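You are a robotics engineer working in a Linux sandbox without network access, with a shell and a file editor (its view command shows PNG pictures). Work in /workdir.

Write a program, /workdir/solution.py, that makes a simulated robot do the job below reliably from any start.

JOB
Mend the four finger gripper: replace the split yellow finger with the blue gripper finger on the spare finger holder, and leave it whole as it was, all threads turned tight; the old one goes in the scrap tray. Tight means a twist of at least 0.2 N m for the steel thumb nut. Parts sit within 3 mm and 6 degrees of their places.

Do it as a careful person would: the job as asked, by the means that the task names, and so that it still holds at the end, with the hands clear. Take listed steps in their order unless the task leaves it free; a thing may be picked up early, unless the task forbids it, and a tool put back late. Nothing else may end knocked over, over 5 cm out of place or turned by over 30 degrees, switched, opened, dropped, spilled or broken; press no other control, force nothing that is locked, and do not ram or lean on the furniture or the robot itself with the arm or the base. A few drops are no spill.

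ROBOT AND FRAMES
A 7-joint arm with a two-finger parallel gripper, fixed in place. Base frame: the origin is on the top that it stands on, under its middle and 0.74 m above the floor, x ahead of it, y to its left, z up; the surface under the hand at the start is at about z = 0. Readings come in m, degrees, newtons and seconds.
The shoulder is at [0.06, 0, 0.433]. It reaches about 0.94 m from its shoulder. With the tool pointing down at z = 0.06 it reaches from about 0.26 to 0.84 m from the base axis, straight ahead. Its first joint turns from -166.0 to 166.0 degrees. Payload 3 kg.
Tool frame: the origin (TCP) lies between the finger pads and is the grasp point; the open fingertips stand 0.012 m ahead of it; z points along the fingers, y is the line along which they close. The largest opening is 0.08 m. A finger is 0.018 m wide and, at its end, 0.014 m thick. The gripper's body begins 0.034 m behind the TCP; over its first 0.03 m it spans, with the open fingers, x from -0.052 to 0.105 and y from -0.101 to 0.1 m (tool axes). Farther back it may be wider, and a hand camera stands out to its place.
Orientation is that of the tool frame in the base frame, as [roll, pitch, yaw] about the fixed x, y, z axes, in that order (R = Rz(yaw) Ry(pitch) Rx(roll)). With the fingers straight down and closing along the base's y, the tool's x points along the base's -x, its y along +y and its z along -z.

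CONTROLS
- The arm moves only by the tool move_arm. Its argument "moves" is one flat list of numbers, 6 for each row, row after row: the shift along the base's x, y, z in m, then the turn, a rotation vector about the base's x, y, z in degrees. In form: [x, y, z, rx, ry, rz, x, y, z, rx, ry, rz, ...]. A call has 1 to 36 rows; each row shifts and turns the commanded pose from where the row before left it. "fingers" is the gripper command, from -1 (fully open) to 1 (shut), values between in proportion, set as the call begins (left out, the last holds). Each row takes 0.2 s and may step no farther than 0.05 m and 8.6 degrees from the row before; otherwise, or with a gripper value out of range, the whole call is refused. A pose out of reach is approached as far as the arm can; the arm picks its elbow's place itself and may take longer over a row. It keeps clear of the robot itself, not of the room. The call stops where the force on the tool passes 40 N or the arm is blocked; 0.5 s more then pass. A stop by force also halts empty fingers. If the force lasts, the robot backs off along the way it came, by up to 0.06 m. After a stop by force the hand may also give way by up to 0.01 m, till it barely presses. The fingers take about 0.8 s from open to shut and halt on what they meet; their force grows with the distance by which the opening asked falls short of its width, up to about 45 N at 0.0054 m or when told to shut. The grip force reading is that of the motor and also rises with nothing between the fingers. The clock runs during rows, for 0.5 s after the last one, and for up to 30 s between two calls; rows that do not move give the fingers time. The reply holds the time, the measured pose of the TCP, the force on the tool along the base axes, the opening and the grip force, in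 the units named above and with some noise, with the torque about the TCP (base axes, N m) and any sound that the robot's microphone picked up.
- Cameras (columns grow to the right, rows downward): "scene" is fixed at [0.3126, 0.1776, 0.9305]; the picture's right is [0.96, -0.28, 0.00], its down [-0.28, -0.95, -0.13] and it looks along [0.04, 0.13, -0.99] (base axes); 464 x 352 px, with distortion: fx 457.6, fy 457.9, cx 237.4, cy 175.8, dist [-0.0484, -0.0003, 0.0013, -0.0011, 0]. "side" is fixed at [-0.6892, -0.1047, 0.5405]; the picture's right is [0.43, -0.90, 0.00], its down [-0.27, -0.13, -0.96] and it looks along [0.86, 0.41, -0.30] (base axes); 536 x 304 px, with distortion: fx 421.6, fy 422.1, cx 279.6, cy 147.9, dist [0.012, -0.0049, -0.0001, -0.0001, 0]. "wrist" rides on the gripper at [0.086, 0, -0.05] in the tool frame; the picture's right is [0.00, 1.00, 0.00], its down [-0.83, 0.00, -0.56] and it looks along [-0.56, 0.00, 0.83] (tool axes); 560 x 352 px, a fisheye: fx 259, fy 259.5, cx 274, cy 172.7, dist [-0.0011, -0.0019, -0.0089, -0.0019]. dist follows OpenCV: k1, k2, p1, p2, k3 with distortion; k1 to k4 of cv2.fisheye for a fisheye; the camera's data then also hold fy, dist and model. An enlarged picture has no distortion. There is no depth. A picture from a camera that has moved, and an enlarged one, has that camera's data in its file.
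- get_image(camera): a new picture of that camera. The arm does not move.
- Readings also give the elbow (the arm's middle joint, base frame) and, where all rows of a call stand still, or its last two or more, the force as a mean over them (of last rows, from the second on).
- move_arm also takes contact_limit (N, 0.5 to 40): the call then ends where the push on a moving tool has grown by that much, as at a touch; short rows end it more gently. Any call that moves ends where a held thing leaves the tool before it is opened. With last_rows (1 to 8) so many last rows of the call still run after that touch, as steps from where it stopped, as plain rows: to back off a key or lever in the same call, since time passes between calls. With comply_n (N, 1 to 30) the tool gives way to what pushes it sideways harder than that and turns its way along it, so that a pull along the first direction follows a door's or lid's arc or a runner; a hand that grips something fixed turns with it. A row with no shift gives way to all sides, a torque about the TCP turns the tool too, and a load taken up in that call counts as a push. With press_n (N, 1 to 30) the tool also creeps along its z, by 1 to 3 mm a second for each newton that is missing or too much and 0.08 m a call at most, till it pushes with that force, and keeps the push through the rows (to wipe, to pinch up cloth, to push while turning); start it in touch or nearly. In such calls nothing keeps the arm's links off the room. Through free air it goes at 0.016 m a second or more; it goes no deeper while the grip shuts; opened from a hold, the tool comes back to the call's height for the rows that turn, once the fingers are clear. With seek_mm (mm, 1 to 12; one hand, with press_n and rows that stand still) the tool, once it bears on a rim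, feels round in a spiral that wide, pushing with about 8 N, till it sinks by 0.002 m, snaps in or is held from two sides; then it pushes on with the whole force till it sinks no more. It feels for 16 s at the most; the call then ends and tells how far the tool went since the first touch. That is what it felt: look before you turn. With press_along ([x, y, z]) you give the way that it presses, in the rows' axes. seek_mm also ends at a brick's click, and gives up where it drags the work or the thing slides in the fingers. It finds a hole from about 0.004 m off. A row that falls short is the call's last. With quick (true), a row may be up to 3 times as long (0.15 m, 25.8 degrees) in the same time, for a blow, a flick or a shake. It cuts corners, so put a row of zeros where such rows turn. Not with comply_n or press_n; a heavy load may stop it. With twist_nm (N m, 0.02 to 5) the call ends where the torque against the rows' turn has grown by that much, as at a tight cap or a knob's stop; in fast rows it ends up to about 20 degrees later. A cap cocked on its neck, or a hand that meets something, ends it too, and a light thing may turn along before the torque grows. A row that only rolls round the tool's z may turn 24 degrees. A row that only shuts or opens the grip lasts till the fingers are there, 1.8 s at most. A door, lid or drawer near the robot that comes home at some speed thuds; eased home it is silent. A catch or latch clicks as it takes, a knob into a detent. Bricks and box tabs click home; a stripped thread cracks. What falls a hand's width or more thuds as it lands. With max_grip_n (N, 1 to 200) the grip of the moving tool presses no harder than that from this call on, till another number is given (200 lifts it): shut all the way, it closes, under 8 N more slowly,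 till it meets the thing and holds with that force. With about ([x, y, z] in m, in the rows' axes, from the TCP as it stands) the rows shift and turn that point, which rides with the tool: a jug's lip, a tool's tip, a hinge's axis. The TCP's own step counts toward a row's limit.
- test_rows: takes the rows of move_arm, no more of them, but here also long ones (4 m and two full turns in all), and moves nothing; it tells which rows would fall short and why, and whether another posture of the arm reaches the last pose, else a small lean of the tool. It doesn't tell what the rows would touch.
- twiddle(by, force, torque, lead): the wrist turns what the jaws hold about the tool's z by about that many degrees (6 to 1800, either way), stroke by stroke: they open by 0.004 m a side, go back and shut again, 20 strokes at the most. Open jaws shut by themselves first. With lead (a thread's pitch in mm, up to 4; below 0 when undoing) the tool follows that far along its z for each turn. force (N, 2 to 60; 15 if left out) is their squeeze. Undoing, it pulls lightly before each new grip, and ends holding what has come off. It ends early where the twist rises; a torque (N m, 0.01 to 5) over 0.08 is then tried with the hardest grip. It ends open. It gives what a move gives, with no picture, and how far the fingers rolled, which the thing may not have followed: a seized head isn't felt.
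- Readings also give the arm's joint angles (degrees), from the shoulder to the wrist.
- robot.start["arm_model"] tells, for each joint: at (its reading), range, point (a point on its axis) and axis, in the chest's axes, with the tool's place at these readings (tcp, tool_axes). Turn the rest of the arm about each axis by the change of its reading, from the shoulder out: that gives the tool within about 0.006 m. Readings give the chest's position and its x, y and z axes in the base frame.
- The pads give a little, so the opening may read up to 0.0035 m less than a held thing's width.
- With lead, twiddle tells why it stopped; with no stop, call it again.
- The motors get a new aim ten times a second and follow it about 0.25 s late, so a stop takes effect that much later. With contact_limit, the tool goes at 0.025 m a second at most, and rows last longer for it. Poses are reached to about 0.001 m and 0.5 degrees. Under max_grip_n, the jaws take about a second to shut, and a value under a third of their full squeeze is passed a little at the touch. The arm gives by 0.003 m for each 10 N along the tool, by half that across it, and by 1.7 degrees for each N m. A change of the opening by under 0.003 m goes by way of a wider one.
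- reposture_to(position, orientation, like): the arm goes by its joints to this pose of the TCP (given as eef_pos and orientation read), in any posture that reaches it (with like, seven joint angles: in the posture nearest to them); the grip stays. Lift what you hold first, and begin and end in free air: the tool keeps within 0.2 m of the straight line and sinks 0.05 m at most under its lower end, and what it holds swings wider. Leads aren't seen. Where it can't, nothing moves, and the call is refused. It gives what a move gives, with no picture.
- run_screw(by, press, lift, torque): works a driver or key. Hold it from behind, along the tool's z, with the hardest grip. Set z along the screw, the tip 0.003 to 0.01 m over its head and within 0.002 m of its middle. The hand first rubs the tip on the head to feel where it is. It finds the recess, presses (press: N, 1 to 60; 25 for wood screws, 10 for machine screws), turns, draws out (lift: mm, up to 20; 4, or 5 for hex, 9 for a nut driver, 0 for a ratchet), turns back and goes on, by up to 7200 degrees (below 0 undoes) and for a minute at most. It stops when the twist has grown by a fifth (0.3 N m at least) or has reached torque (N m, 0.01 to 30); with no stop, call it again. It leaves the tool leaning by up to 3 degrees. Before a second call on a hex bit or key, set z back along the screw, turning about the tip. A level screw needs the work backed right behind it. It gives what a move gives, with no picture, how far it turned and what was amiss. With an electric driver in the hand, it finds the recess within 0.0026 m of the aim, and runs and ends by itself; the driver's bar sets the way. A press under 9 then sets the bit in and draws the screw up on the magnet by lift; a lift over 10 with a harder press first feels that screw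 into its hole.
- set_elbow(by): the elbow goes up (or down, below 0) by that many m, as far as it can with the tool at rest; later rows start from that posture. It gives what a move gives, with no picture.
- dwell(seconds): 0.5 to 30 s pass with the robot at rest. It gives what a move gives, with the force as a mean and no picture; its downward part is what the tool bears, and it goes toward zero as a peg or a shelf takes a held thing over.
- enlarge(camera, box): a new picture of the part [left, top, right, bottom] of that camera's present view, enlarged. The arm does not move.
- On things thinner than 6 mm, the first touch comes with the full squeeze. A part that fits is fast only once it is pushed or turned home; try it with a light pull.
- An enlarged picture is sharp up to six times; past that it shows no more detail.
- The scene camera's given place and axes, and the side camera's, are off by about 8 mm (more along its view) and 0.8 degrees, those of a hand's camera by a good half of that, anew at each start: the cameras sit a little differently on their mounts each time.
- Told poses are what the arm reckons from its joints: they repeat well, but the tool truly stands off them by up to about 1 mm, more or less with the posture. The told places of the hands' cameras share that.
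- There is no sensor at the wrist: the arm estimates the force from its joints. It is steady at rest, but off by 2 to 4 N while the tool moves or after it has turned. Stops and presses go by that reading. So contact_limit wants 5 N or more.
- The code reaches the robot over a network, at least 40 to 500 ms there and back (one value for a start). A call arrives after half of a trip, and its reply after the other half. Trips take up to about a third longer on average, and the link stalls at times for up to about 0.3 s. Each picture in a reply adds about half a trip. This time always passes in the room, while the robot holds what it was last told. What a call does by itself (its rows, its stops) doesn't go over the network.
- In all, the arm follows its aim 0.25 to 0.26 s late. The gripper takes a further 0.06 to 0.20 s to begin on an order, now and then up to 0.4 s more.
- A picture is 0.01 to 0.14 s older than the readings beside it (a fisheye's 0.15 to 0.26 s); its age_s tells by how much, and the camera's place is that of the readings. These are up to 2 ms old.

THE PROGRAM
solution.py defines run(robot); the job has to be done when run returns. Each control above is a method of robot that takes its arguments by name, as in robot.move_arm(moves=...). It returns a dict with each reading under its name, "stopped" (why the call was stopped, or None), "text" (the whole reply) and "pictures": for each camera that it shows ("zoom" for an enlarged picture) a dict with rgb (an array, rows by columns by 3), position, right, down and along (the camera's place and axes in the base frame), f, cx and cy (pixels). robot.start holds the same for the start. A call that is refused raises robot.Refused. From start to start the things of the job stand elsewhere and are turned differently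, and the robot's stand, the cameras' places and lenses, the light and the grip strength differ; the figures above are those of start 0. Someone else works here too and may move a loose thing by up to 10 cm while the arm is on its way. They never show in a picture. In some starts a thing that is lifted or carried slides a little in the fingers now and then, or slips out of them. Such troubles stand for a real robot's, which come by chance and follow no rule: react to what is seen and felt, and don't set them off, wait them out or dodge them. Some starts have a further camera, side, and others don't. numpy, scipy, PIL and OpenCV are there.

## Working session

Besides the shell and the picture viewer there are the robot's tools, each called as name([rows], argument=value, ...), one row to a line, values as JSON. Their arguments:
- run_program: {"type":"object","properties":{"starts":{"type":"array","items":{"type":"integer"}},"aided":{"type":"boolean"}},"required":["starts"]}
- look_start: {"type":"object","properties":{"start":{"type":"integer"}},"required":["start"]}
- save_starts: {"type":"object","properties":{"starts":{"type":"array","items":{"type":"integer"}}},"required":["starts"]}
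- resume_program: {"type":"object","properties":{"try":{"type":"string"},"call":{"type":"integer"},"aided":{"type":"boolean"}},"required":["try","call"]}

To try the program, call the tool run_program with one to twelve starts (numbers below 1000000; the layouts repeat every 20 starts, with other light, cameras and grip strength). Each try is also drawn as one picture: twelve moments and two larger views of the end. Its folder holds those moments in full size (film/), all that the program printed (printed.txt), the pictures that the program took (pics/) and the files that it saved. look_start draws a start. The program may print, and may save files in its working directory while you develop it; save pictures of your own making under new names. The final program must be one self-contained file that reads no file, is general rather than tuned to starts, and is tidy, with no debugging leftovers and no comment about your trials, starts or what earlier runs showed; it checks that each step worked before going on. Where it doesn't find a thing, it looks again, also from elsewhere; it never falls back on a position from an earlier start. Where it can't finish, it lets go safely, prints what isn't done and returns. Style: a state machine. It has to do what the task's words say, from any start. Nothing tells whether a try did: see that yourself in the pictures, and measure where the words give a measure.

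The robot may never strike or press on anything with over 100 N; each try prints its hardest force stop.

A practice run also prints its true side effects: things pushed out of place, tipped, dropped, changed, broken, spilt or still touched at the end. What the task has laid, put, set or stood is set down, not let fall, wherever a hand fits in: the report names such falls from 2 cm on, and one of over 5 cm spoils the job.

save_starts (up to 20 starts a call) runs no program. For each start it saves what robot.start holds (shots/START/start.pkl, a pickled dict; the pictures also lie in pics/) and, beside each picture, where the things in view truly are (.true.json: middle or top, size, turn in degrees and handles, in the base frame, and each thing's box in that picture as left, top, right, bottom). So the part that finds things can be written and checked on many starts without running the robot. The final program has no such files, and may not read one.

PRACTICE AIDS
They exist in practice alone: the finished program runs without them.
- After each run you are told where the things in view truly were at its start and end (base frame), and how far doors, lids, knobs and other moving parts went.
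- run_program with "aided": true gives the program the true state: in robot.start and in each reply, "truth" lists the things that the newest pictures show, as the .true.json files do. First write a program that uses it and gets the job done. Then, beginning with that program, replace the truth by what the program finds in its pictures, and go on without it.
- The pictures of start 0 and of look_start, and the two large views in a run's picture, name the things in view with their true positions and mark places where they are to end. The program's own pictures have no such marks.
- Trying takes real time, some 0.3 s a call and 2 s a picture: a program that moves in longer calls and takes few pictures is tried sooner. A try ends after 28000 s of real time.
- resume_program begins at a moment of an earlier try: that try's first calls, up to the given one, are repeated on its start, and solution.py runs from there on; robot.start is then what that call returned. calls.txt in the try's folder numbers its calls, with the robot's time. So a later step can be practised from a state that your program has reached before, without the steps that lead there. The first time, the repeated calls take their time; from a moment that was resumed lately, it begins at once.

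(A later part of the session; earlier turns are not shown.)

```bash
cd /workdir && ls && wc -l src/*.py && grep -n "corner = \|level(flange" src/30_shapes.py && grep -n "leeway" src/*.py && grep -n "something is in the way" src/*.py
```

```text
build.py
c543.pkl
c550.pkl
d1.txt
d2.txt
dall.txt
dev
drift.npy
dry.py
dryall.sh
e1.py
e10.py
e11.py
e2.py
e3.py
e4.py
e5.py
e6.py
e7.py
e8.py
e9.py
fcases.pkl
final_A.py
mont.py
nooks.json
o1.txt
o2.txt
p1.py
p2.py
p3.py
pics
push0.pkl
push1.pkl
rk0.pkl
rk1.pkl
runs
shots
solution.py
src
src_0440
src_0930
src_1200
src_1400
src_1530
src_1630
src_1815
src_A
src_push
start0
t1.py
t10.py
t100.py
t101.py
t102.py
t103.py
t104.py
t105.py
t106.py
t107.py
t108.py
t109.py
t11.py
t110.py
t111.py
t112.py
t113.py
t114.py
t115.py
t12.py
t13.py
t14.py
t15.py
t16.py
t17.py
t18.py
t19.py
t2.py
t20.py
t21.py
t22.py
t23.py
t24.py
t25.py
t26.py
t27.py
t28.py
t29.py
t3.py
t30.py
t31.py
t4.py
t40.py
t41.py
t42.py
t43.py
t44.py
t45.py
t46.py
t47.py
t48.py
t49.py
t5.py
t50.py
t51.py
t52.py
t53.py
t54.py
t55.py
t56.py
t57.py
t58.py
t59.py
t6.py
t60.py
t61.py
t62.py
t63.py
t64.py
t65.py
t66.py
t67.py
t68.py
t69.py
t7.py
t70.py
t71.py
t72.py
t73.py
t74.py
t75.py
t76.py
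t77.py
t78.py
t79.py
t8.py
t80.py
t81.py
t82.py
t83.py
t84.py
t85.py
t86.py
t87.py
t88.py
t89.py
t9.py
t90.py
t91.py
t92.py
t93.py
t94.py
t95.py
t96.py
t97.py
t98.py
t99.py
tips0.pkl
tips1.pkl
tr.py
v
   135 src/10_geom.py
    76 src/20_kin.py
   163 src/30_shapes.py
   232 src/40_vision.py
   168 src/45_finding.py
    74 src/50_parts.py
   109 src/55_arm.py
   224 src/60_pilot.py
   241 src/65_eyes.py
   159 src/70_plans.py
    73 src/75_rake.py
   439 src/80_job.py
  2093 total
127:    corner = np.array([(0.013, 0.008), (0.0118, 0.0118), (0.008, 0.013)])
131:    return Shape([level(flange, 0, 0.006), np.vstack(stem)], [level(flange, 0), level(flange, 0.006)], beads)
src/50_parts.py:16:    leeway: float = 0.003   # by how much it may seem to be off its seat's height when it touches down there
src/50_parts.py:27:BLUE_FINGER = Kind(FINGER, "blue", FINGER_RESTS, FINGER_HOLDS, 0.006, lean=10.0, play=(0.003, 0.0007, 0.004, 4, 4, 2), leeway=0.005)
src/80_job.py:348:        if not self.slide(line, rest + part.kind.leeway - 0.0002, -STEP):
src/80_job.py:350:        arm.feel(arm.tool[2, 3] - part.kind.leeway - 0.003, 0.001)
src/80_job.py:351:        if abs(self.extreme(self.target, -1) - rest) > part.kind.leeway:
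src/80_job.py:301:            raise Trouble(f"something is in the way of the {part.name}")
```

```bash
cd /workdir && cat src/10_geom.py src/20_kin.py src/30_shapes.py
```

```text
"""Mends the four finger gripper: takes it apart, scraps the split finger, fits the spare, closes it again."""

import copy
from contextlib import suppress
from dataclasses import dataclass, replace
from functools import cached_property, lru_cache, partial
from itertools import islice, product
from operator import itemgetter

import cv2
import numpy as np
from scipy import ndimage
from scipy.spatial import ConvexHull
from scipy.spatial.transform import Rotation

UP = np.array([0.0, 0.0, 1.0])
SAME = np.eye(4)
HEAD = itemgetter(0)


class Trouble(Exception):
    """A step did not work out."""


class NoWay(Trouble):
    """The arm can't get where it should; it has not moved."""


class Slipped(Trouble):
    """The held part has left the jaws."""


# ---------------------------------------------------------------- geometry

def pose(position=(0, 0, 0), turn=(0, 0, 0)):
    """4 x 4 transform from a position and a rotation vector in degrees."""
    matrix = np.eye(4)
    matrix[:3, :3] = Rotation.from_rotvec(turn, degrees=True).as_matrix()
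    matrix[:3, 3] = position
    return matrix


def yawed(degrees, position=(0, 0, 0)):
    return pose(position, (0, 0, degrees))


def hand_pose(position, yaw, lean=0.0):
    """Tool pointing down, its camera towards `yaw` and raised by `lean`."""
    return yawed(yaw, position) @ pose(turn=(180, 0, 0)) @ pose(turn=(0, lean, 0))


def raised(matrix, height):
    return pose(height * UP) @ matrix


def at_height(matrix, z):
    return raised(matrix, z - matrix[2, 3])


def inverse(matrix):
    return np.linalg.inv(matrix)


def apply(matrix, points):
    return np.asarray(points, float) @ matrix[:3, :3].T + matrix[:3, 3]


def heading(vector):
    return np.degrees(np.arctan2(vector[1], vector[0]))


def spun(matrix, degrees):
    """Turned about the vertical through its own origin."""
    return yawed(degrees, matrix[:3, 3]) @ pose(-matrix[:3, 3]) @ matrix


def tilt_of(matrix):
    return np.degrees(np.arccos(np.clip(matrix[2, 2], -1, 1)))


def levelled(place):
    """Upright, by the least turn."""
    axis = np.cross(place[:3, 2], UP)
    return pose(place[:3, 3], unit(axis) * tilt_of(place)) @ pose(-place[:3, 3]) @ place


def wrap(degrees, period=360.0):
    return (degrees + period / 2) % period - period / 2


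def difference(a, b):
    """Shift (m) and turn (rotation vector, degrees) that lead from pose a to pose b."""
    turn = Rotation.from_matrix(b[:3, :3] @ a[:3, :3].T).as_rotvec(degrees=True)
    return b[:3, 3] - a[:3, 3], turn


def apart(a, b):
    """Level distance between two poses."""
    return np.linalg.norm(a[:2, 3] - b[:2, 3])


def between(a, b, stride, swing):
    """Poses after a up to b, at most `stride` m and `swing` degrees apart."""
    shift, turn = difference(a, b)
    count = int(max(1, np.ceil(np.linalg.norm(shift) / stride), np.ceil(np.linalg.norm(turn) / swing)))
    steps = []
    for share in np.arange(1, count + 1) / count:
        step = pose(turn=turn * share) @ a
        step[:3, 3] = a[:3, 3] + shift * share
        steps.append(step)
    return steps


def along(poses, stride, swing):
    steps = []
    for a, b in zip(poses, poses[1:]):
        steps += between(a, b, stride, swing)
    return steps


def in_order(options, variants):
    """The variants of the options, the cheapest first, worked out only as far as they are needed.

    Options and variants begin with their cost. The options come in order, and none costs more than its variants.
    """
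    waiting = []
    for option in options:
        while waiting and waiting[0][0] <= option[0]:
            yield waiting.pop(0)
        waiting = sorted([*waiting, *variants(*option)], key=HEAD)
    yield from waiting


def unit(vectors):
    return vectors / np.maximum(np.linalg.norm(vectors, axis=-1, keepdims=True), 1e-12)


# ---------------------------------------------------------------- arm model

LINK = 0.06       # radius of the arm's links


class Kinematics:
    """The arm's joints, for many postures at once."""

    def __init__(self, start):
        model, chest = start["arm_model"], np.array(start["chest position"])
        self.rest = np.array(model["at"])
        self.low, self.high = np.array(model["range"], float).T
        self.low[3] = max(self.low[3], 42)      # a straighter elbow leaves no reach in hand
        self.points = np.array(model["point"]) + chest
        self.axes = unit(np.array(model["axis"]))
        self.cross = np.array([np.cross(np.eye(3), axis) for axis in self.axes])
        self.tool = pose(np.array(model["tcp"]) + chest)
        self.tool[:3, :3] = Rotation.from_matrix(np.array(model["tool_axes"]).T).as_matrix()

    def forward(self, joints):
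        """Tool poses, points on the joint axes, and the axes."""
        angles = np.radians(joints - self.rest)[:, :, None, None]
        turns = np.eye(3) + np.sin(angles) * self.cross + (1 - np.cos(angles)) * (self.cross @ self.cross)
        frame = np.tile(np.eye(4), (len(joints), 1, 1))
        points, axes = [], []
        for i, point in enumerate(self.points):
            points.append(frame[:, :3, :3] @ point + frame[:, :3, 3])
            axes.append(frame[:, :3, :3] @ self.axes[i])
            frame[:, :3, :3] = frame[:, :3, :3] @ turns[:, i]
            frame[:, :3, 3] = points[-1] - frame[:, :3, :3] @ point
        return frame @ self.tool, np.stack(points, 1), np.stack(axes, 1)

    def links(self, joints):
        """Middles of balls, LINK in radius, that cover elbow, forearm and wrist."""
        _, points, axes = self.forward(joints)
        elbow, wrist, flange = points[:, 3], points[:, 4], points[:, 6]
        bulge = wrist + 0.075 * axes[:, 5]
        return np.stack([points[:, 2], elbow + 0.06 * axes[:, 3], elbow - 0.06 * axes[:, 3], wrist, bulge, bulge - 0.1 * axes[:, 4],
                         wrist - 0.2 * axes[:, 4] + 0.03 * axes[:, 5], flange - 0.11 * axes[:, 6]], 1)

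    def fold_room(self, joints):
        """Room between the wrist's bulge and the shoulder's housing when the arm is folded."""
        _, points, axes = self.forward(joints)
        return np.linalg.norm(points[:, 4] + 0.075 * axes[:, 5] - points[:, 1] - 0.08 * axes[:, 1], axis=1) - 0.143

    def tool_at(self, joints):
        return self.forward(joints[None])[0][0]

    def solve(self, joints, goal, rounds):
        """Go to `goal` by the least joint motion, as the robot does. Also tells which postures got there."""
        for _ in range(rounds):
            tool, points, axes = self.forward(joints)
            turn = Rotation.from_matrix(goal[:3, :3] @ tool[:, :3, :3].transpose(0, 2, 1)).as_rotvec()
            error = np.hstack([goal[:3, 3] - tool[:, :3, 3], turn])
            columns = np.concatenate([np.cross(axes, tool[:, None, :3, 3] - points), axes], 2)
            gram = columns.transpose(0, 2, 1) @ columns + 1e-5 * np.eye(6)
            step = (columns @ np.linalg.solve(gram, error[:, :, None]))[:, :, 0]
            joints = joints + np.degrees(step * np.minimum(1, 0.4 / (np.abs(step).max(1, keepdims=True) + 1e-9)))
        return joints, np.abs(error).max(1) < 0.004

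    def postures(self, goal):
        """A spread of all postures that reach `goal`."""
        random, middle = np.random.default_rng(0), (self.low + self.high) / 2
        joints = random.uniform(self.low, self.high, (250, 7))
        for rounds, copies, slack in ((25, 4, 40), (8, 4, 15), (8, 0, 0)):
            joints, reached = self.solve(joints, goal, rounds)
            joints = wrap(joints - middle) + middle
            joints = joints[reached & (self.margin(joints) > -slack)]
            joints = joints[np.unique(np.round(joints / (10 + slack)), axis=0, return_index=True)[1]]
            joints = np.vstack([joints, *(random.normal(joints, slack) for _ in range(copies))])
        return joints

    def margin(self, joints):
        return np.minimum(joints - self.low, self.high - joints).min(1)


# ---------------------------------------------------------------- shapes

def oblong(x, y, corner=0.0, middle=(0, 0)):
    """Outline of a rectangle with half sides x and y and rounded corners."""
    angles = np.radians([a + b for a in (0, 90, 180, 270) for b in ((0, 30, 60, 90) if corner else (45,))])
    signs = np.repeat([(1, 1), (-1, 1), (-1, -1), (1, -1)], len(angles) // 4, axis=0)
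    return middle + signs * (x - corner, y - corner) + corner * np.c_[np.cos(angles), np.sin(angles)]


def circle(radius, middle=(0, 0), count=24):
    angles = np.linspace(0, 2 * np.pi, count, endpoint=False)
    return middle + radius * np.c_[np.cos(angles), np.sin(angles)]


def level(outline, *heights):
    """The outline laid at each height: an edge, or the corners of a prism."""
    return np.vstack([np.c_[outline, np.full(len(outline), z)] for z in heights])


def box(xs, ys, zs):
    return np.array([(x, y, z) for x in xs for y in ys for z in zs])


class Shape:
    """Convex solids, with the sharp edges and round flanks by which a camera can tell their pose."""

    def __init__(self, solids, edges=(), flanks=(), spacing=0.002):
        hulls = [ConvexHull(corners) for corners in solids]
        self.corners = [hull.points[hull.vertices] for hull in hulls]
        self.planes = [np.unique(hull.equations.round(6), axis=0) for hull in hulls]
        self.vertices = np.vstack(self.corners)
        self.triangles = np.vstack([hull.points[hull.simplices] for hull in hulls])
        self.extent = self.vertices.min(0), self.vertices.max(0)
        self.size = np.linalg.norm(np.subtract(*self.extent))
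        points, tangents = [np.zeros((0, 3))], [np.zeros((0, 3))]
        for loop in edges:
            for a, b in zip(loop, np.roll(loop, -1, 0)):
                count = int(max(1, round(np.linalg.norm(b - a) / spacing)))
                points.append(a + (b - a) * (np.arange(count)[:, None] + 0.5) / count)
                tangents.append(np.tile(unit(b - a), (count, 1)))
        self.edges, self.tangents = np.vstack(points), np.vstack(tangents)
        self.flanks = np.vstack([np.zeros((0, 6)), *flanks])

    def bottom(self, place):
        return apply(place, self.vertices)[:, 2].min()

    def middle(self, place):
        return apply(place, np.mean(self.extent, 0))

    @lru_cache(maxsize=None)
    def cloud(self, spacing):
        """Points spread over the surface."""
        points = []
        for a, b, c in self.triangles:
            count = int(max(np.linalg.norm([b - a, c - a, c - b], axis=1)) / spacing) + 1
            i, j = np.array([(i, j) for i in range(count + 1) for j in range(count + 1 - i)]).T / count
            points.append(a + i[:, None] * (b - a) + j[:, None] * (c - a))
        points = np.vstack(points)
        spread = points[np.unique(np.round(points / spacing), axis=0, return_index=True)[1]]
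        return np.vstack([spread, self.vertices])

    def gap(self, points, within=0.03):
        """Least distance from the points to the shape, up to `within`; below 0 inside."""
        columns = np.ascontiguousarray(points.T)
        near = columns[:, ((columns > self.extent[0][:, None] - within) & (columns < self.extent[1][:, None] + within)).all(0)]
        if not near.size:
            return within
        return min((planes[:, :3] @ near + planes[:, 3:]).max(0).min(initial=within) for planes in self.planes)

    def hides(self, points, eye, slack):
        """Which points lie behind the shape, grown by `slack`, as seen from the eye."""
        hidden = np.zeros(len(points), bool)
        for planes in self.planes:
            height = points @ planes[:, :3].T + planes[:, 3] - slack
            rise = (eye - points) @ planes[:, :3].T + 1e-12
            crossing = -height / rise
            hidden |= np.where(rise < 0, crossing, 0).max(1, initial=0) < np.where(rise > 0, crossing, 1).min(1, initial=1)
        return hidden


def flank(outline, *heights):
    """Outermost points of an upright round wall, each with its outward normal."""
    normals = circle(1.0, count=60)
    points = level(outline[np.argmax(normals @ outline.T, 1)], *heights)
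    return np.hstack([points, level(normals, *np.zeros(len(heights)))])


def cross_outline(length, corner):
    block, bar = oblong(0.040, 0.045, 0.006), oblong(length, 0.017, corner)
    quarter = np.vstack([bar[:4], [(0.040, 0.017)], block[:4]])
    half = np.vstack([quarter, quarter[::-1] * (-1, 1)])
    return np.vstack([half, -half]), block, bar


# The gripper to be mended, in its own frame: x along the studs' line, z up from the table.
SLOTS = [(x, y) for x in (-0.020, 0.020) for y in (-0.025, 0.025)]
STUDS = [(-0.068, 0.0), (0.068, 0.0)]
POCKET_Z, BODY_Z, PLATE_Z, SPACER_Z, NUT_Z, STUD_Z = 0.066, 0.072, 0.076, 0.085, 0.0975, 0.103


def make_plate():
    outline, block, bar = cross_outline(0.102, 0.006)
    holes = [oblong(0.0115, 0.0096, middle=(x, 1.008 * y)) for x, y in SLOTS]
    holes += [circle(0.0045, stud, 12) for stud in STUDS]
    return Shape([level(part, -0.004, 0.004) for part in (block, bar)],
                 [level(loop, z) for loop in [outline, *holes] for z in (-0.004, 0.004)], spacing=0.003)


def make_body():
    outline, block, bar = cross_outline(0.080, 0.008)
    solids = [level(block, 0.05, BODY_Z), level(bar, 0.05, BODY_Z), level(circle(0.04, count=12), 0, 0.05),
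              box((-0.047, 0.047), (-0.047, 0.047), (0, 0.012)), *PORT.corners]
    pockets = [oblong(0.0135, 0.0135, middle=slot) for slot in SLOTS]
    return Shape(solids, [level(loop, BODY_Z) for loop in [outline, *pockets]])


def make_finger():
    """Standing on its flange, the bellows towards +x."""
    def section(z, count):
        front, side = (np.interp(z, (0.012, 0.055, 0.092), sizes) for sizes in ((0.0087, 0.0083, 0.0048), (0.0105, 0.0101, 0.0075)))
        angles = np.linspace(-np.pi / 2, np.pi / 2, count)
        belly = np.c_[(front + 0.002) * np.cos(angles) - 0.002, side * np.sin(angles)]
        return np.vstack([(-0.008, 0.0004 - side), belly, (-0.008, side - 0.0004)])

    corner = np.array([(0.013, 0.008), (0.0118, 0.0118), (0.008, 0.013)])
    flange = np.vstack([apply(yawed(turn), level(corner, 0))[:, :2] for turn in (0, 90, 180, 270)])
    stem = [level(section(z, 7), z) for z in (0.006, 0.055, 0.094)] + [level(oblong(0.004, 0.004, middle=(-0.004, 0)), 0.098)]
    beads = [flank(section(z, 41), z - 0.001, z + 0.001) for z in np.linspace(0.0118, 0.0923, 8)]
    return Shape([level(flange, 0, 0.006), np.vstack(stem)], [level(flange, 0), level(flange, 0.006)], beads)


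PORT = Shape([box((-0.018, -0.002), (0.03, 0.058), (0.015, 0.04))])
PLATE, BODY, FINGER = make_plate(), make_body(), make_finger()
STUD = Shape([level(circle(0.004, count=12), BODY_Z, STUD_Z)], [level(circle(0.003, count=12), STUD_Z)],
             [flank(circle(0.004, count=60), *np.linspace(0.083, 0.1, 6))])
NUT = Shape([level(circle(0.013, count=12), -0.0025, 0.0075), level(circle(0.008, count=12), -0.0075, 0)],
            [level(circle(radius), z) for radius, z in ((0.0125, 0.0075), (0.0051, 0.0075), (0.0129, -0.002), (0.0081, -0.0075))],
            [flank(circle(0.01295, count=60), -0.001, 0.002, 0.005)])
SPACER = Shape([level(circle(0.0101, count=12), -0.005, 0.005)],
               [level(circle(radius), side * z) for radius, z in ((0.0101, 0.0042), (0.00455, 0.005)) for side in (-1, 1)],
               [flank(circle(0.0101, count=60), -0.002, 0.002)])
TRAY_FLOOR = 0.004
TRAY = Shape([level(oblong(0.075, 0.055, 0.008), 0, TRAY_FLOOR),
              *(box((side * 0.071, side * 0.075), (-0.052, 0.052), (0, 0.03)) for side in (-1, 1)),
              *(box((-0.072, 0.072), (side * 0.051, side * 0.055), (0, 0.03)) for side in (-1, 1))],
             [level(oblong(0.075, 0.055, 0.008), 0.03)], spacing=0.006)
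LEAFLET = Shape([np.vstack([box((-0.6, 0.6), (0, -0.4), (0,)), box((-0.6, 0.6), (-0.175, -0.4), (0.27,))]),
                 box((-2, 2), (-0.2, -2), (0, 2))])     # with the wall behind it
STAND = Shape([box((-0.2, 0.148), (-0.222, 0.222), (0, 0.102))])      # the robot's own foot, in the base frame

# The robot's own hand, in the tool frame; a jaw is given for the opening 0.
PALM = Shape([box((-0.019, 0.019), (-0.102, 0.102), (-0.034, -0.06)), box((-0.03, 0.03), (-0.102, 0.102), (-0.06, -0.105)),
              box((-0.053, -0.02), (-0.016, 0.016), (-0.044, -0.082)), box((0.074, 0.106), (-0.0135, 0.0135), (-0.042, -0.075)),
              np.vstack([box((0.02, 0.03), (-0.012, 0.012), (-0.085, -0.105)), box((0.075, 0.09), (-0.012, 0.012), (-0.06, -0.08))]),
              level(circle(0.052, count=12), -0.1, -0.2)])
JAW = Shape([box((-0.009, 0.009), (0, 0.014), (-0.012, 0.012)),
             np.vstack([box((-0.009, 0.009), (0.004, 0.015), (-0.008,)), box((-0.0105, 0.0105), (0.01, 0.029), (-0.034,))])])


def jaws(tool, opening):
    return [(JAW, tool @ yawed(turn) @ pose((0, opening / 2, 0))) for turn in (0, 180)]
```

```bash
cd /workdir && cat src/50_parts.py src/55_arm.py src/65_eyes.py
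```

```text
# ---------------------------------------------------------------- the parts

@dataclass(frozen=True, eq=False)
class Kind:
    shape: Shape
    colour: str
    rests: tuple            # ways in which it can lie, each with the turn about the vertical after which it looks the same
    holds: tuple = ()       # where to grip it: point, closing direction (None if round), width, cost
    entry: float = 0.0      # height over its seat at which it has to find its way in
    lean: float = 17.0      # of the hand that carries it
    rise: float = 0.0       # of the grasp point over the hold, for a grip with the jaws' tips
    squeeze: float = 30.0
    play: tuple = (0.002, 0.0007, 0.002, 1.5, 4, 2)     # how far it may sit off its grip, along and about the tool's axes
    leeway: float = 0.003   # by how much it may seem to be off its seat's height when it touches down there


ON_SIDE, OVERTURNED = pose(turn=(0, 90, 0)), pose(turn=(0, 180, 0))
FINGER_RESTS = ((SAME, 360), *((pose(turn=(0, 94, 0)) @ yawed(roll), 360) for roll in (0, 90, 180, 270)))
MAKESHIFT = 20.0    # cost of a grip that is only a last resort
FINGER_HOLDS = (((-0.001, 0, 0.079), (1, 0, 0), 0.015, 0.0), ((-0.002, 0, 0.079), (0, 1, 0), 0.018, 1.0),
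                *(((0, 0, z), closing, width, 3.0) for z in (0.05, 0.025) for closing, width in (((1, 0, 0), 0.0165), ((0, 1, 0), 0.02))),
                *(((0, 0, 0.003), closing, 0.026, MAKESHIFT) for closing in ((1, 0, 0), (0, 1, 0))),
                ((-0.0015, 0, 0.09), (1, 0, 0), 0.014, MAKESHIFT), ((-0.002, 0, 0.09), (0, 1, 0), 0.016, MAKESHIFT))
PLATE_HOLDS = tuple(((side * x, 0, 0), (0, 1, 0), 0.034, cost) for x, cost in ((0.064, 0.0), (0.088, 4.0)) for side in (-1, 1))
BLUE_FINGER = Kind(FINGER, "blue", FINGER_RESTS, FINGER_HOLDS, 0.006, lean=10.0, play=(0.003, 0.0007, 0.004, 4, 4, 2), leeway=0.005)
YELLOW_FINGER = replace(BLUE_FINGER, colour="yellow")
RETAINER = Kind(PLATE, "plain", ((SAME, 180),), PLATE_HOLDS, 0.092, lean=7.0, squeeze=200.0)
RED_SPACER = Kind(SPACER, "red", ((SAME, 0), (ON_SIDE, 180)), (((0, 0, 0), None, 0.02, 0.0),), 0.023, lean=17.0, rise=0.0095)
THUMB_NUT = Kind(NUT, "plain", ((SAME, 0), (ON_SIDE, 360), (OVERTURNED, 0)), (((0, 0, 0.002), None, 0.0256, 0.0),), 0.013,
                 lean=14.0, rise=0.008, squeeze=200.0)
SCRAP_TRAY = Kind(TRAY, "red", ((SAME, 180),))


@dataclass(eq=False)
class Part:
    name: str
    kind: Kind
    layer: int = 0              # parts of a higher layer hold those of a lower one down
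    seat: np.ndarray = None     # its place on the gripper
    place: np.ndarray = None    # where it was last known to be
    lost: bool = False          # it is not there any more, or, if held, it sits in the jaws in an unknown way
    threaded: bool = False
    tight: bool = False
    tries: int = 0
    pushes: int = 10            # how many may still be spent on getting it out of a nook

    @property
    def shape(self):
        return self.kind.shape

    @property
    def round(self):
        return self.kind.rests[0][1] == 0

    @property
    def to_turn_over(self):
        return tilt_of(self.place) > 30 and self.kind is not YELLOW_FINGER

    @property
    def mounted(self):
        """On the gripper, at its seat or on the way to it."""
        if self.place is None or self.seat is None:
            return False
        return apart(self.place, self.seat) < 0.015 and self.place[2, 3] > self.seat[2, 3] - 0.005 and tilt_of(self.place) < 35

    @property
    def seated(self):
        """Level and all the way down. The arm's own errors may show it a little to the side."""
        if not self.mounted:
            return False
        shift, turn = difference(self.seat, self.place)
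        return np.abs(shift[:2]).max() < 0.004 and shift[2] < 0.003 and tilt_of(self.place) < 5 and (self.round or abs(turn[2]) < 5)


# ---------------------------------------------------------------- the robot

class Arm:
    """The robot's controls with its latest readings. `aim` is the pose that it was last told."""

    def __init__(self, robot):
        self.robot = robot
        self.note(robot.start)
        self.aim = self.tool
        self.wrist_picture = robot.start["pictures"]["wrist"]
        self.mount = inverse(self.tool) @ View(self.wrist_picture).frame
        self.steady = True
        self.wary = False       # the hand has met something and may not be clear of it yet

    def note(self, reply):
        self.tool = pose(reply["eef_pos"])
        self.tool[:3, :3] = Rotation.from_euler("xyz", reply["orientation"], degrees=True).as_matrix()
        self.joints, self.opening = np.array(reply["joint angles"], float), reply["opening"]
        self.steady = False

    def move(self, *poses, stride=0.025, swing=8.51, wait=0, **options):
        """Goes through the poses after `wait` rows at rest. True if a limit among the options ended the move."""
        rows = [np.zeros(6)] * wait
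        for step in along([self.aim, *poses], stride, swing):
            shift, turn = difference(self.aim, step)
            shift, turn = shift.round(4), turn.round(1)
            self.aim = pose(self.aim[:3, 3] + shift, turn) @ pose(-self.aim[:3, 3]) @ self.aim
            rows.append(np.r_[shift, turn])
        for first in range(0, len(rows), 36):
            reply = self.robot.move_arm(moves=np.ravel(rows[first:first + 36]).tolist(), **options)
            self.note(reply)
            if stop := reply["stopped"]:
                self.aim = self.tool
                if "left the tool" in stop:
                    raise Slipped("the part slipped out of the jaws")
                if "asked" not in stop:
                    self.wary = True
                    raise Trouble(stop)
                return True
        return False

    def follow(self, way):
        """Goes along a way through free air; if wary, slowly and ready to stop."""
        start = self.aim = self.tool
        self.move(*way, way[-1], **({"contact_limit": 15, "swing": 3} if self.wary else {}))
        shift, turn = difference(self.tool, way[-1])
        if np.linalg.norm(shift) > 0.006 or np.linalg.norm(turn) > 3:
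            self.aim = self.tool
            raise Trouble("the arm fell short of its aim")
        self.wary &= np.linalg.norm(difference(start, self.tool)[0]) < 0.05

    def trim(self):
        """Takes half of the arm's present error off its next moves."""
        shift, turn = difference(self.aim, self.tool)
        self.aim = pose(self.aim[:3, 3] + shift / 2, turn / 2) @ pose(-self.aim[:3, 3]) @ self.aim

    def feel(self, z, stride, limit=6.0):
        """Goes straight up or down to height z. False if something stays in the way."""
        way = np.sign(z - self.tool[2, 3])
        for _ in range(5):
            before = self.tool[2, 3]
            if not self.move(at_height(self.aim, z), stride=stride, contact_limit=limit):
                return way * (z - self.tool[2, 3]) < 0.0014
            if abs(self.tool[2, 3] - before) < 0.001:
                break
            stride = min(stride, 0.001)
        return False

    def spread(self, opening):
        self.move(wait=1, fingers=float(np.clip(1 - opening / 0.04, -1, 1)))

    def shut(self, squeeze):
        self.move(wait=1, fingers=1.0, max_grip_n=squeeze)
        self.move(wait=3)

    def reposture(self, goal, joints):
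        orientation = Rotation.from_matrix(goal[:3, :3]).as_euler("xyz", degrees=True)
        try:
            reply = self.robot.reposture_to(position=goal[:3, 3].tolist(), orientation=orientation.tolist(), like=joints.tolist())
        except self.robot.Refused:
            return False
        self.note(reply)
        self.aim = self.tool
        if reply["stopped"]:
            raise (Slipped if "left the tool" in reply["stopped"] else Trouble)(reply["stopped"])
        return True

    def look(self, points=None, margin=0.0):
        """The wrist camera's view; if points are given, enlarged to show just them and a margin."""
        if not self.steady:
            self.note(self.robot.dwell(seconds=0.5))
            self.steady = True
        frame, screens = self.tool @ self.mount, jaws(self.tool, self.opening)
        if points is not None:
            wide = View(self.wrist_picture, frame)
            pixels = wide.project(points)
            half = max(40, int(np.ptp(pixels, axis=0).max() / 2 + margin * wide.scale(points.mean(0))))
            if half < 150:
                middle = np.clip((pixels.min(0) + pixels.max(0)).astype(int) // 2, half, wide.size - half)
                reply = self.robot.enlarge(camera="wrist", box=np.r_[middle - half, middle + half].tolist())
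                return View(reply["pictures"]["zoom"], frame, screens)
        return View(self.robot.get_image(camera="wrist")["pictures"]["wrist"], frame, screens)

    def facing(self, point, yaw, lean, distance, slope=0.0):
        """The tool's pose at which the wrist camera has the point at this distance, and at this slope over its axis."""
        tool = hand_pose((0, 0, 0), yaw, lean)
        return pose(point - apply(tool @ self.mount, (0, -slope * distance, distance))) @ tool


# ---------------------------------------------------------------- seeing the parts

class Eyes:
    """Keeps the places of the parts up to date, with the wrist camera."""

    def __init__(self, arm, pilot):
        self.arm, self.pilot = arm, pilot
        self.base = self.table_shade = self.map = None

    def overview(self, point, turn=0.0):
        """A wide view from high above the point, or from the nearest place that the arm reaches."""
        if (leaflet := self.pilot.leaflet) is not None:
            point = point + leaflet[:3, 1] * max(0, 0.06 - apply(inverse(leaflet), point)[1])
        outward = point[:2] - SHOULDER
        point = np.r_[SHOULDER + unit(outward) * np.clip(np.linalg.norm(outward), 0.33, 0.62), 0]
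        self.pilot.go([(abs(extra) / 90, self.arm.facing(point, heading(-outward) + turn + extra, 25, 0.45), ())
                       for extra in (0, 40, -40, 90, -90, 180)])
        return self.arm.look()

    def find_base(self):
        """Rough pose of the gripper and its split finger's slot, as the wrist camera sees them from above."""
        robot = self.arm.robot
        views = [View(picture) for picture in robot.start["pictures"].values()]
        ahead = heading(robot.start["eef_pos"])
        for turn in (0, 20, -20, None):
            score, base, _ = max(map(find_gripper, views), key=HEAD)
            if score > 0.55:
                view = self.overview(base[:3, 3])
                score, base, split = find_gripper(view)
                if score > 0.7:
                    return base, split, view
            if turn is not None:
                views = [self.overview(apply(yawed(ahead + turn), (0.5, 0, 0))), View(robot.get_image(camera="scene")["pictures"]["scene"])]
        raise Trouble("the gripper to be mended is nowhere to be seen")

    def map_bench(self, base, first):
        """Finds the table's shade, its bare places and the leaflet."""
        views = [first] + [self.overview(apply(base, (x, y, 0)), turn) for x, y, turn in
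                           ((0.16, 0.08, -25), (0.1, -0.05, 20), (-0.12, -0.04, 0), (-0.1, 0.1, -25))]
        ring = apply(base, level(np.vstack([circle(radius, count=90) for radius in (0.12, 0.14, 0.16)]), 0))
        shades = np.vstack([sample(view.shades, view.project(ring)) for view in views])
        company = (np.linalg.norm(shades[:, None] - shades[None], axis=2) < 0.04)
        self.table_shade = np.median(shades[company[company.sum(1).argmax()]], 0)
        self.chart(base, views, 0.025)
        return views

    def chart(self, base, views, margin):
        self.map = TableMap(base)
        for view in views:
            self.map.add(view, colours(view, self.table_shade)["table"])
        self.pilot.leaflet = self.map.leaflet() @ pose((0, margin, 0))
        self.pilot.wall = base @ yawed(0 if base[:3, 1] @ self.pilot.leaflet[:3, 1] > 0 else 180) @ pose((0, -0.375, 0))

    def calibrate(self, base, group, earlier):
        """Exact pose of the gripper, and with it the true mount of the wrist camera, from views of the group all round.

        The earlier views and the map are corrected to match.
        """
        views, centre = [], apply(base, (0, 0, 0.08))
        for lean in (35, 0, 20, 5):
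            self.pilot.go_to_see(centre, 0.22, (lean,), views)
            views.append(self.arm.look())
        for _ in range(3):
            base = reconcile(group, base, views)
            if min(fit(group, base, [view], (0.0001, 0.0001, 0, 0, 0, 0))[1] for view in views) > 0.62:
                mount = inverse(self.arm.tool) @ views[-1].frame
                for view in earlier:
                    view.frame = view.frame @ inverse(self.arm.mount) @ mount
                self.base, self.arm.mount = base, mount
                return self.chart(base, earlier, 0.005)
        raise Trouble("the gripper does not look as it should")

    def riders(self, view):
        """The jaws and what they hold."""
        return view.screens + ([(self.pilot.held.shape, self.arm.tool @ self.pilot.grasp)] if self.pilot.held else [])

    def matcher(self, view, part):
        """The part's colour in the view, leaving out where something else may hide it or be taken for it."""
        masks, scale = colours(view, self.table_shade), view.scale(self.base[:3, 3] + BODY_Z * UP)
        known = [other for other in self.pilot.parts if other is not part and other is not self.pilot.held and not other.lost]
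        alike = [(other.shape, other.place) for other in known if other.shape in (part.shape, FINGER)
                 or other.kind.colour == part.kind.colour and other.kind is not RETAINER]
        colour, skip = masks[part.kind.colour], view.paint(alike + self.riders(view), 1 + 0.002 * scale)
        if part.kind.colour == "blue":
            skip |= view.paint([(PORT, self.base)], 2)
        if part.kind.colour == "plain":
            plate = view.paint([(PLATE, other.place) for other in known if other.kind is RETAINER])
            skip |= (view.paint([(BODY, self.base)], 2) | ~self.map.top(view)) & ~plate
            skip |= grown(plate, 2) & grown(~plate, 2) | grown(masks["red"], 2) & ~masks["red"]
            colour = np.where(plate, (colour | masks["table"]) & highlights(view, 0.035 * scale), colour)
        return Match(view, part.shape, colour, skip)

    def watch(self, view):
        """Marks those loose parts as lost in whose place the view shows bare table. True if all are still there."""
        table = colours(view, self.table_shade)["table"] & ~view.paint(self.riders(view), 3)
        self.map.add(view, table)
        for part in self.pilot.parts:
            if not part.lost and part is not self.pilot.held and part.shape.bottom(part.place) < 0.02:
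                if view.shows(view.project(part.shape.middle(part.place)), 10):
                    inside = ~grown(~view.paint(coloured(part.shape, part.place)), 2)
                    part.lost = inside.sum() > 20 and table[inside].mean() > (0.65 if part.kind is THUMB_NUT else 0.35)
        return not self.pilot.missing()

    def resting(self, part, pixels):
        """All poses in which the part could rest with its middle at these pixels, each in its view."""
        places = []
        for support, (rest, period) in product((0.0, TRAY_FLOOR, 0.008, BODY_Z, 0.08), part.kind.rests):
            height = support + part.shape.middle(rest)[2] - part.shape.bottom(rest)
            middle = np.mean([view.spot(pixel, height) for view, pixel in pixels], 0)
            if abs(self.support_under(part, middle) - support) < 0.002 and STAND.gap(middle[None]) > 0:
                turned = [yawed(yaw) @ rest for yaw in np.arange(0, max(period, 1), 15)]
                places += [pose(middle - part.shape.middle(rest)) @ rest for rest in turned]
        return places

    def support_under(self, part, point):
        """Height of what lies beneath the point."""
        tops = [0.0]
        for shape, place in self.pilot.things(part):
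            top = {BODY: BODY_Z, PLATE: 0.004, TRAY: TRAY_FLOOR}.get(shape)
            if top and shape.gap(np.r_[apply(inverse(place), point)[:2], top - 0.001][None]) < 0:
                tops.append(place[2, 3] + top)
        return max(tops)

    def sightings(self, view, part):
        """Points at which the view shows a patch like the part, the likeliest first."""
        match, found = self.matcher(view, part), []
        mask = ndimage.binary_opening(match.colour & match.judged) & view.shows(np.dstack(np.indices(view.size[::-1])[::-1]))
        for pixel, area in blobs(mask, 12)[:30]:
            point = view.spot(pixel, 0.02)
            size = np.sqrt(area) / view.scale(point) / part.shape.size
            if 0.12 < size < 1 and np.linalg.norm(point[:2] - SHOULDER) < 0.85 and apply(inverse(self.pilot.leaflet), point)[1] > -0.01:
                score, place = max(((match(place), place) for place in self.resting(part, [(view, pixel)])), key=HEAD, default=(0, None))
                if score > 0.25:
                    found.append(((0 if part.place is None else apart(place, part.place)) - score, part.shape.middle(place)))
        return [point for _, point in sorted(found, key=HEAD)]

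    def examine(self, part, point):
        """Looks at the point from two sides. True if the part lies there, in whatever way; its place is then known."""
        views = []
        for _ in range(2):
            self.pilot.go_to_see(point, 0.17 + part.shape.size / 2, (0, 20, -20), views, part)
            views.append(self.arm.look(point[None], 0.6 * part.shape.size + 0.025))
        score, place = self.recognise(part, point, views)
        if score > 1.0:
            part.place, part.lost = place, False
        return not part.lost

    def recognise(self, part, point, views):
        """Score (up to 2) and pose of the best match of the part's colour and edges near the point."""
        matches, pixels, askew = [self.matcher(view, part) for view in views], [], []
        for match in matches:
            if patches := blobs(ndimage.binary_opening(match.colour & match.judged, iterations=2), 30)[:4]:
                near = match.view.project(point)
                pixels.append((match.view, max(patches, key=lambda patch: np.sqrt(patch[1]) - np.linalg.norm(patch[0] - near))[0]))
        if part.seat is not None and np.linalg.norm(point[:2] - part.seat[:2, 3]) < 0.04:
            for rise, pitch in product(np.arange(0, part.kind.entry, 0.005), (0,) if part.round else (0, -6, 6, -12, 12)):
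                askew.append(raised(part.seat, rise) @ pose(turn=(0, pitch, 0)))
        best = self.best_of(part, askew + (self.resting(part, pixels) if pixels else []), matches)
        for pixel in pixels if best[0] < 1.3 else ():       # in one view the patch may run into something else
            best = max(best, self.best_of(part, self.resting(part, [pixel]), matches), key=HEAD)
        if best[0] < 1.5 and len(pixels) == 2:              # it may lean on something
            guesses = tumble(partial(colour_score, matches), part.shape, crossing(pixels))
            if part.shape in (PLATE, SPACER):
                guesses = [place @ OVERTURNED if tilt_of(place) > 90 else place for place in guesses]
            score, place = self.best_of(part, [place @ yawed(roll) for place in guesses for roll in (0, 90, 180, 270)], matches, True)
            best = max(best, (score - 0.3, place), key=HEAD)
        return best

    def best_of(self, part, guesses, matches, leaning=False):
        """Score and corrected pose of the best guess. Those that match the colour best are tried, in each stance."""
        scored = sorted(((colour_score(matches, place), place) for place in guesses), key=lambda entry: -entry[0])
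        scored = [(score, place) for score, place in scored if score > max(0.15, scored[0][0] - 0.35)]
        stances = [[place for _, place in scored if round(tilt_of(place) / 90) == stance][:7] for stance in range(3)]
        views, best = [match.view for match in matches], (0.0, None)
        for place in sum(stances, []):
            place = climb(partial(colour_score, matches), place, max(0.003, 0.025 * part.shape.size))
            loose = 6 if leaning or part.shape.bottom(place) > 0.02 else 1.5
            for _ in range(3 if leaning else 1):
                place, support = fit([(part.shape, SAME)], place, views, (0.003, 0.003, 0.0005 * loose, loose, loose, 9), self.pilot.things(part))
            best = max(best, (support + colour_score(matches, place), place), key=HEAD)
        return best

    def confirm(self, part, views=None):
        """Checks a part near its known place, by a close look unless views are given. True if it is there; the place is then corrected."""
        views = views or [self.arm.look(apply(part.place, part.shape.vertices), 0.015)]
        place, doubt = part.place, (0.003, 0.003, 0, 0, 0, 4)
        if part.mounted:
            doubt = (0.0005, 0.0005, 0.003, 0.3, 0.3, 0) if part.round else (0.001, 0.001, 0.002, 1, 1, 2)
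        if part.mounted and part.round and apart(place, part.seat) < 0.004:     # only its stud tells its height from a shift
            seat, support = self.seen_seat(part, views[0], (STUD, PLATE))
            place = at_height(pose(seat[:3, 3] - place[:3, 3]) @ place, place[2, 3]) if support > 0.55 else place
        place, support = fit([(part.shape, SAME)], place, views, doubt, self.pilot.things(part))
        match = max(self.matcher(view, part)(place) for view in views)
        part.lost = support < 0.35 or support + match < 0.8
        if not part.lost:
            part.place = place
            if part.seated and place[2, 3] < part.seat[2, 3] + 0.0018:
                part.place = pose(views[0].spot(views[0].project(place[:3, 3]), part.seat[2, 3]) - place[:3, 3]) @ levelled(place)
        return not part.lost

    def look_at_hand(self, *places):
        """A close look at the held part, and at these other places for it."""
        outlines = [apply(place, self.pilot.held.shape.vertices) for place in (self.arm.tool @ self.pilot.grasp, *places)]
        return self.arm.look(np.vstack(outlines), 0.012)

    def locate_in_hand(self, view):
        """The pose of the held part in the jaws."""
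        part, grasp, tool = self.pilot.held, self.pilot.grasp, self.arm.tool
        screens = [(shape, inverse(tool) @ place) for shape, place in self.pilot.things()]
        for doubt, enough in ((part.kind.play, 0.6), (np.add(part.kind.play, (0.003, 0.0003, 0.004, 1.5, 10, 2)), 0.45)):
            shift, support = fit([(part.shape, grasp)], SAME, [view.relative_to(tool)], doubt, screens)
            if support > enough:
                slide, turn = difference(grasp, shift @ grasp)
                return pose(slide) @ grasp if part.round and np.linalg.norm(turn) < 3.5 else shift @ grasp
        part.lost = True
        raise Trouble(f"the {part.name} does not sit in the jaws as it should")

    def moved_in_hand(self):
        """Whether the held part has slid or turned in the jaws; its pose there is then corrected."""
        grasp = self.locate_in_hand(self.look_at_hand())
        slide, turn = difference(self.pilot.grasp, grasp)
        if moved := np.linalg.norm(slide) > 0.0015 or np.linalg.norm(turn) > 1.3:
            self.pilot.grasp = grasp
        return moved

    def seen_seat(self, part, view, guides):
        """Where the view shows the part's seat, by the shapes that are its guides, and the share of their edges that was found."""
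        whole = self.pilot.fixtures + [(other.shape, other.seat) for other in self.pilot.parts]
        group = [(shape, inverse(part.seat) @ place) for shape, place in whole if shape in guides]
        screens = [(shape, place) for shape, place in self.pilot.things() if shape not in guides] + self.riders(view)
        return fit(group, part.seat, [view], (0.002, 0.002, 0.0007, 0, 0, 0.7), screens)

    def seat_offset(self, view):
        """By how much this view shows the held part's seat off its known place."""
        part = self.pilot.held
        seat, support = self.seen_seat(part, view, {FINGER: (BODY,), SPACER: (STUD, PLATE), NUT: (STUD, SPACER)}[part.shape])
        if support < 0.4:
            raise Trouble(f"the seat of the {part.name} does not look as it should")
        return (seat - part.seat)[:3, 3] * (1, 1, 0)
```

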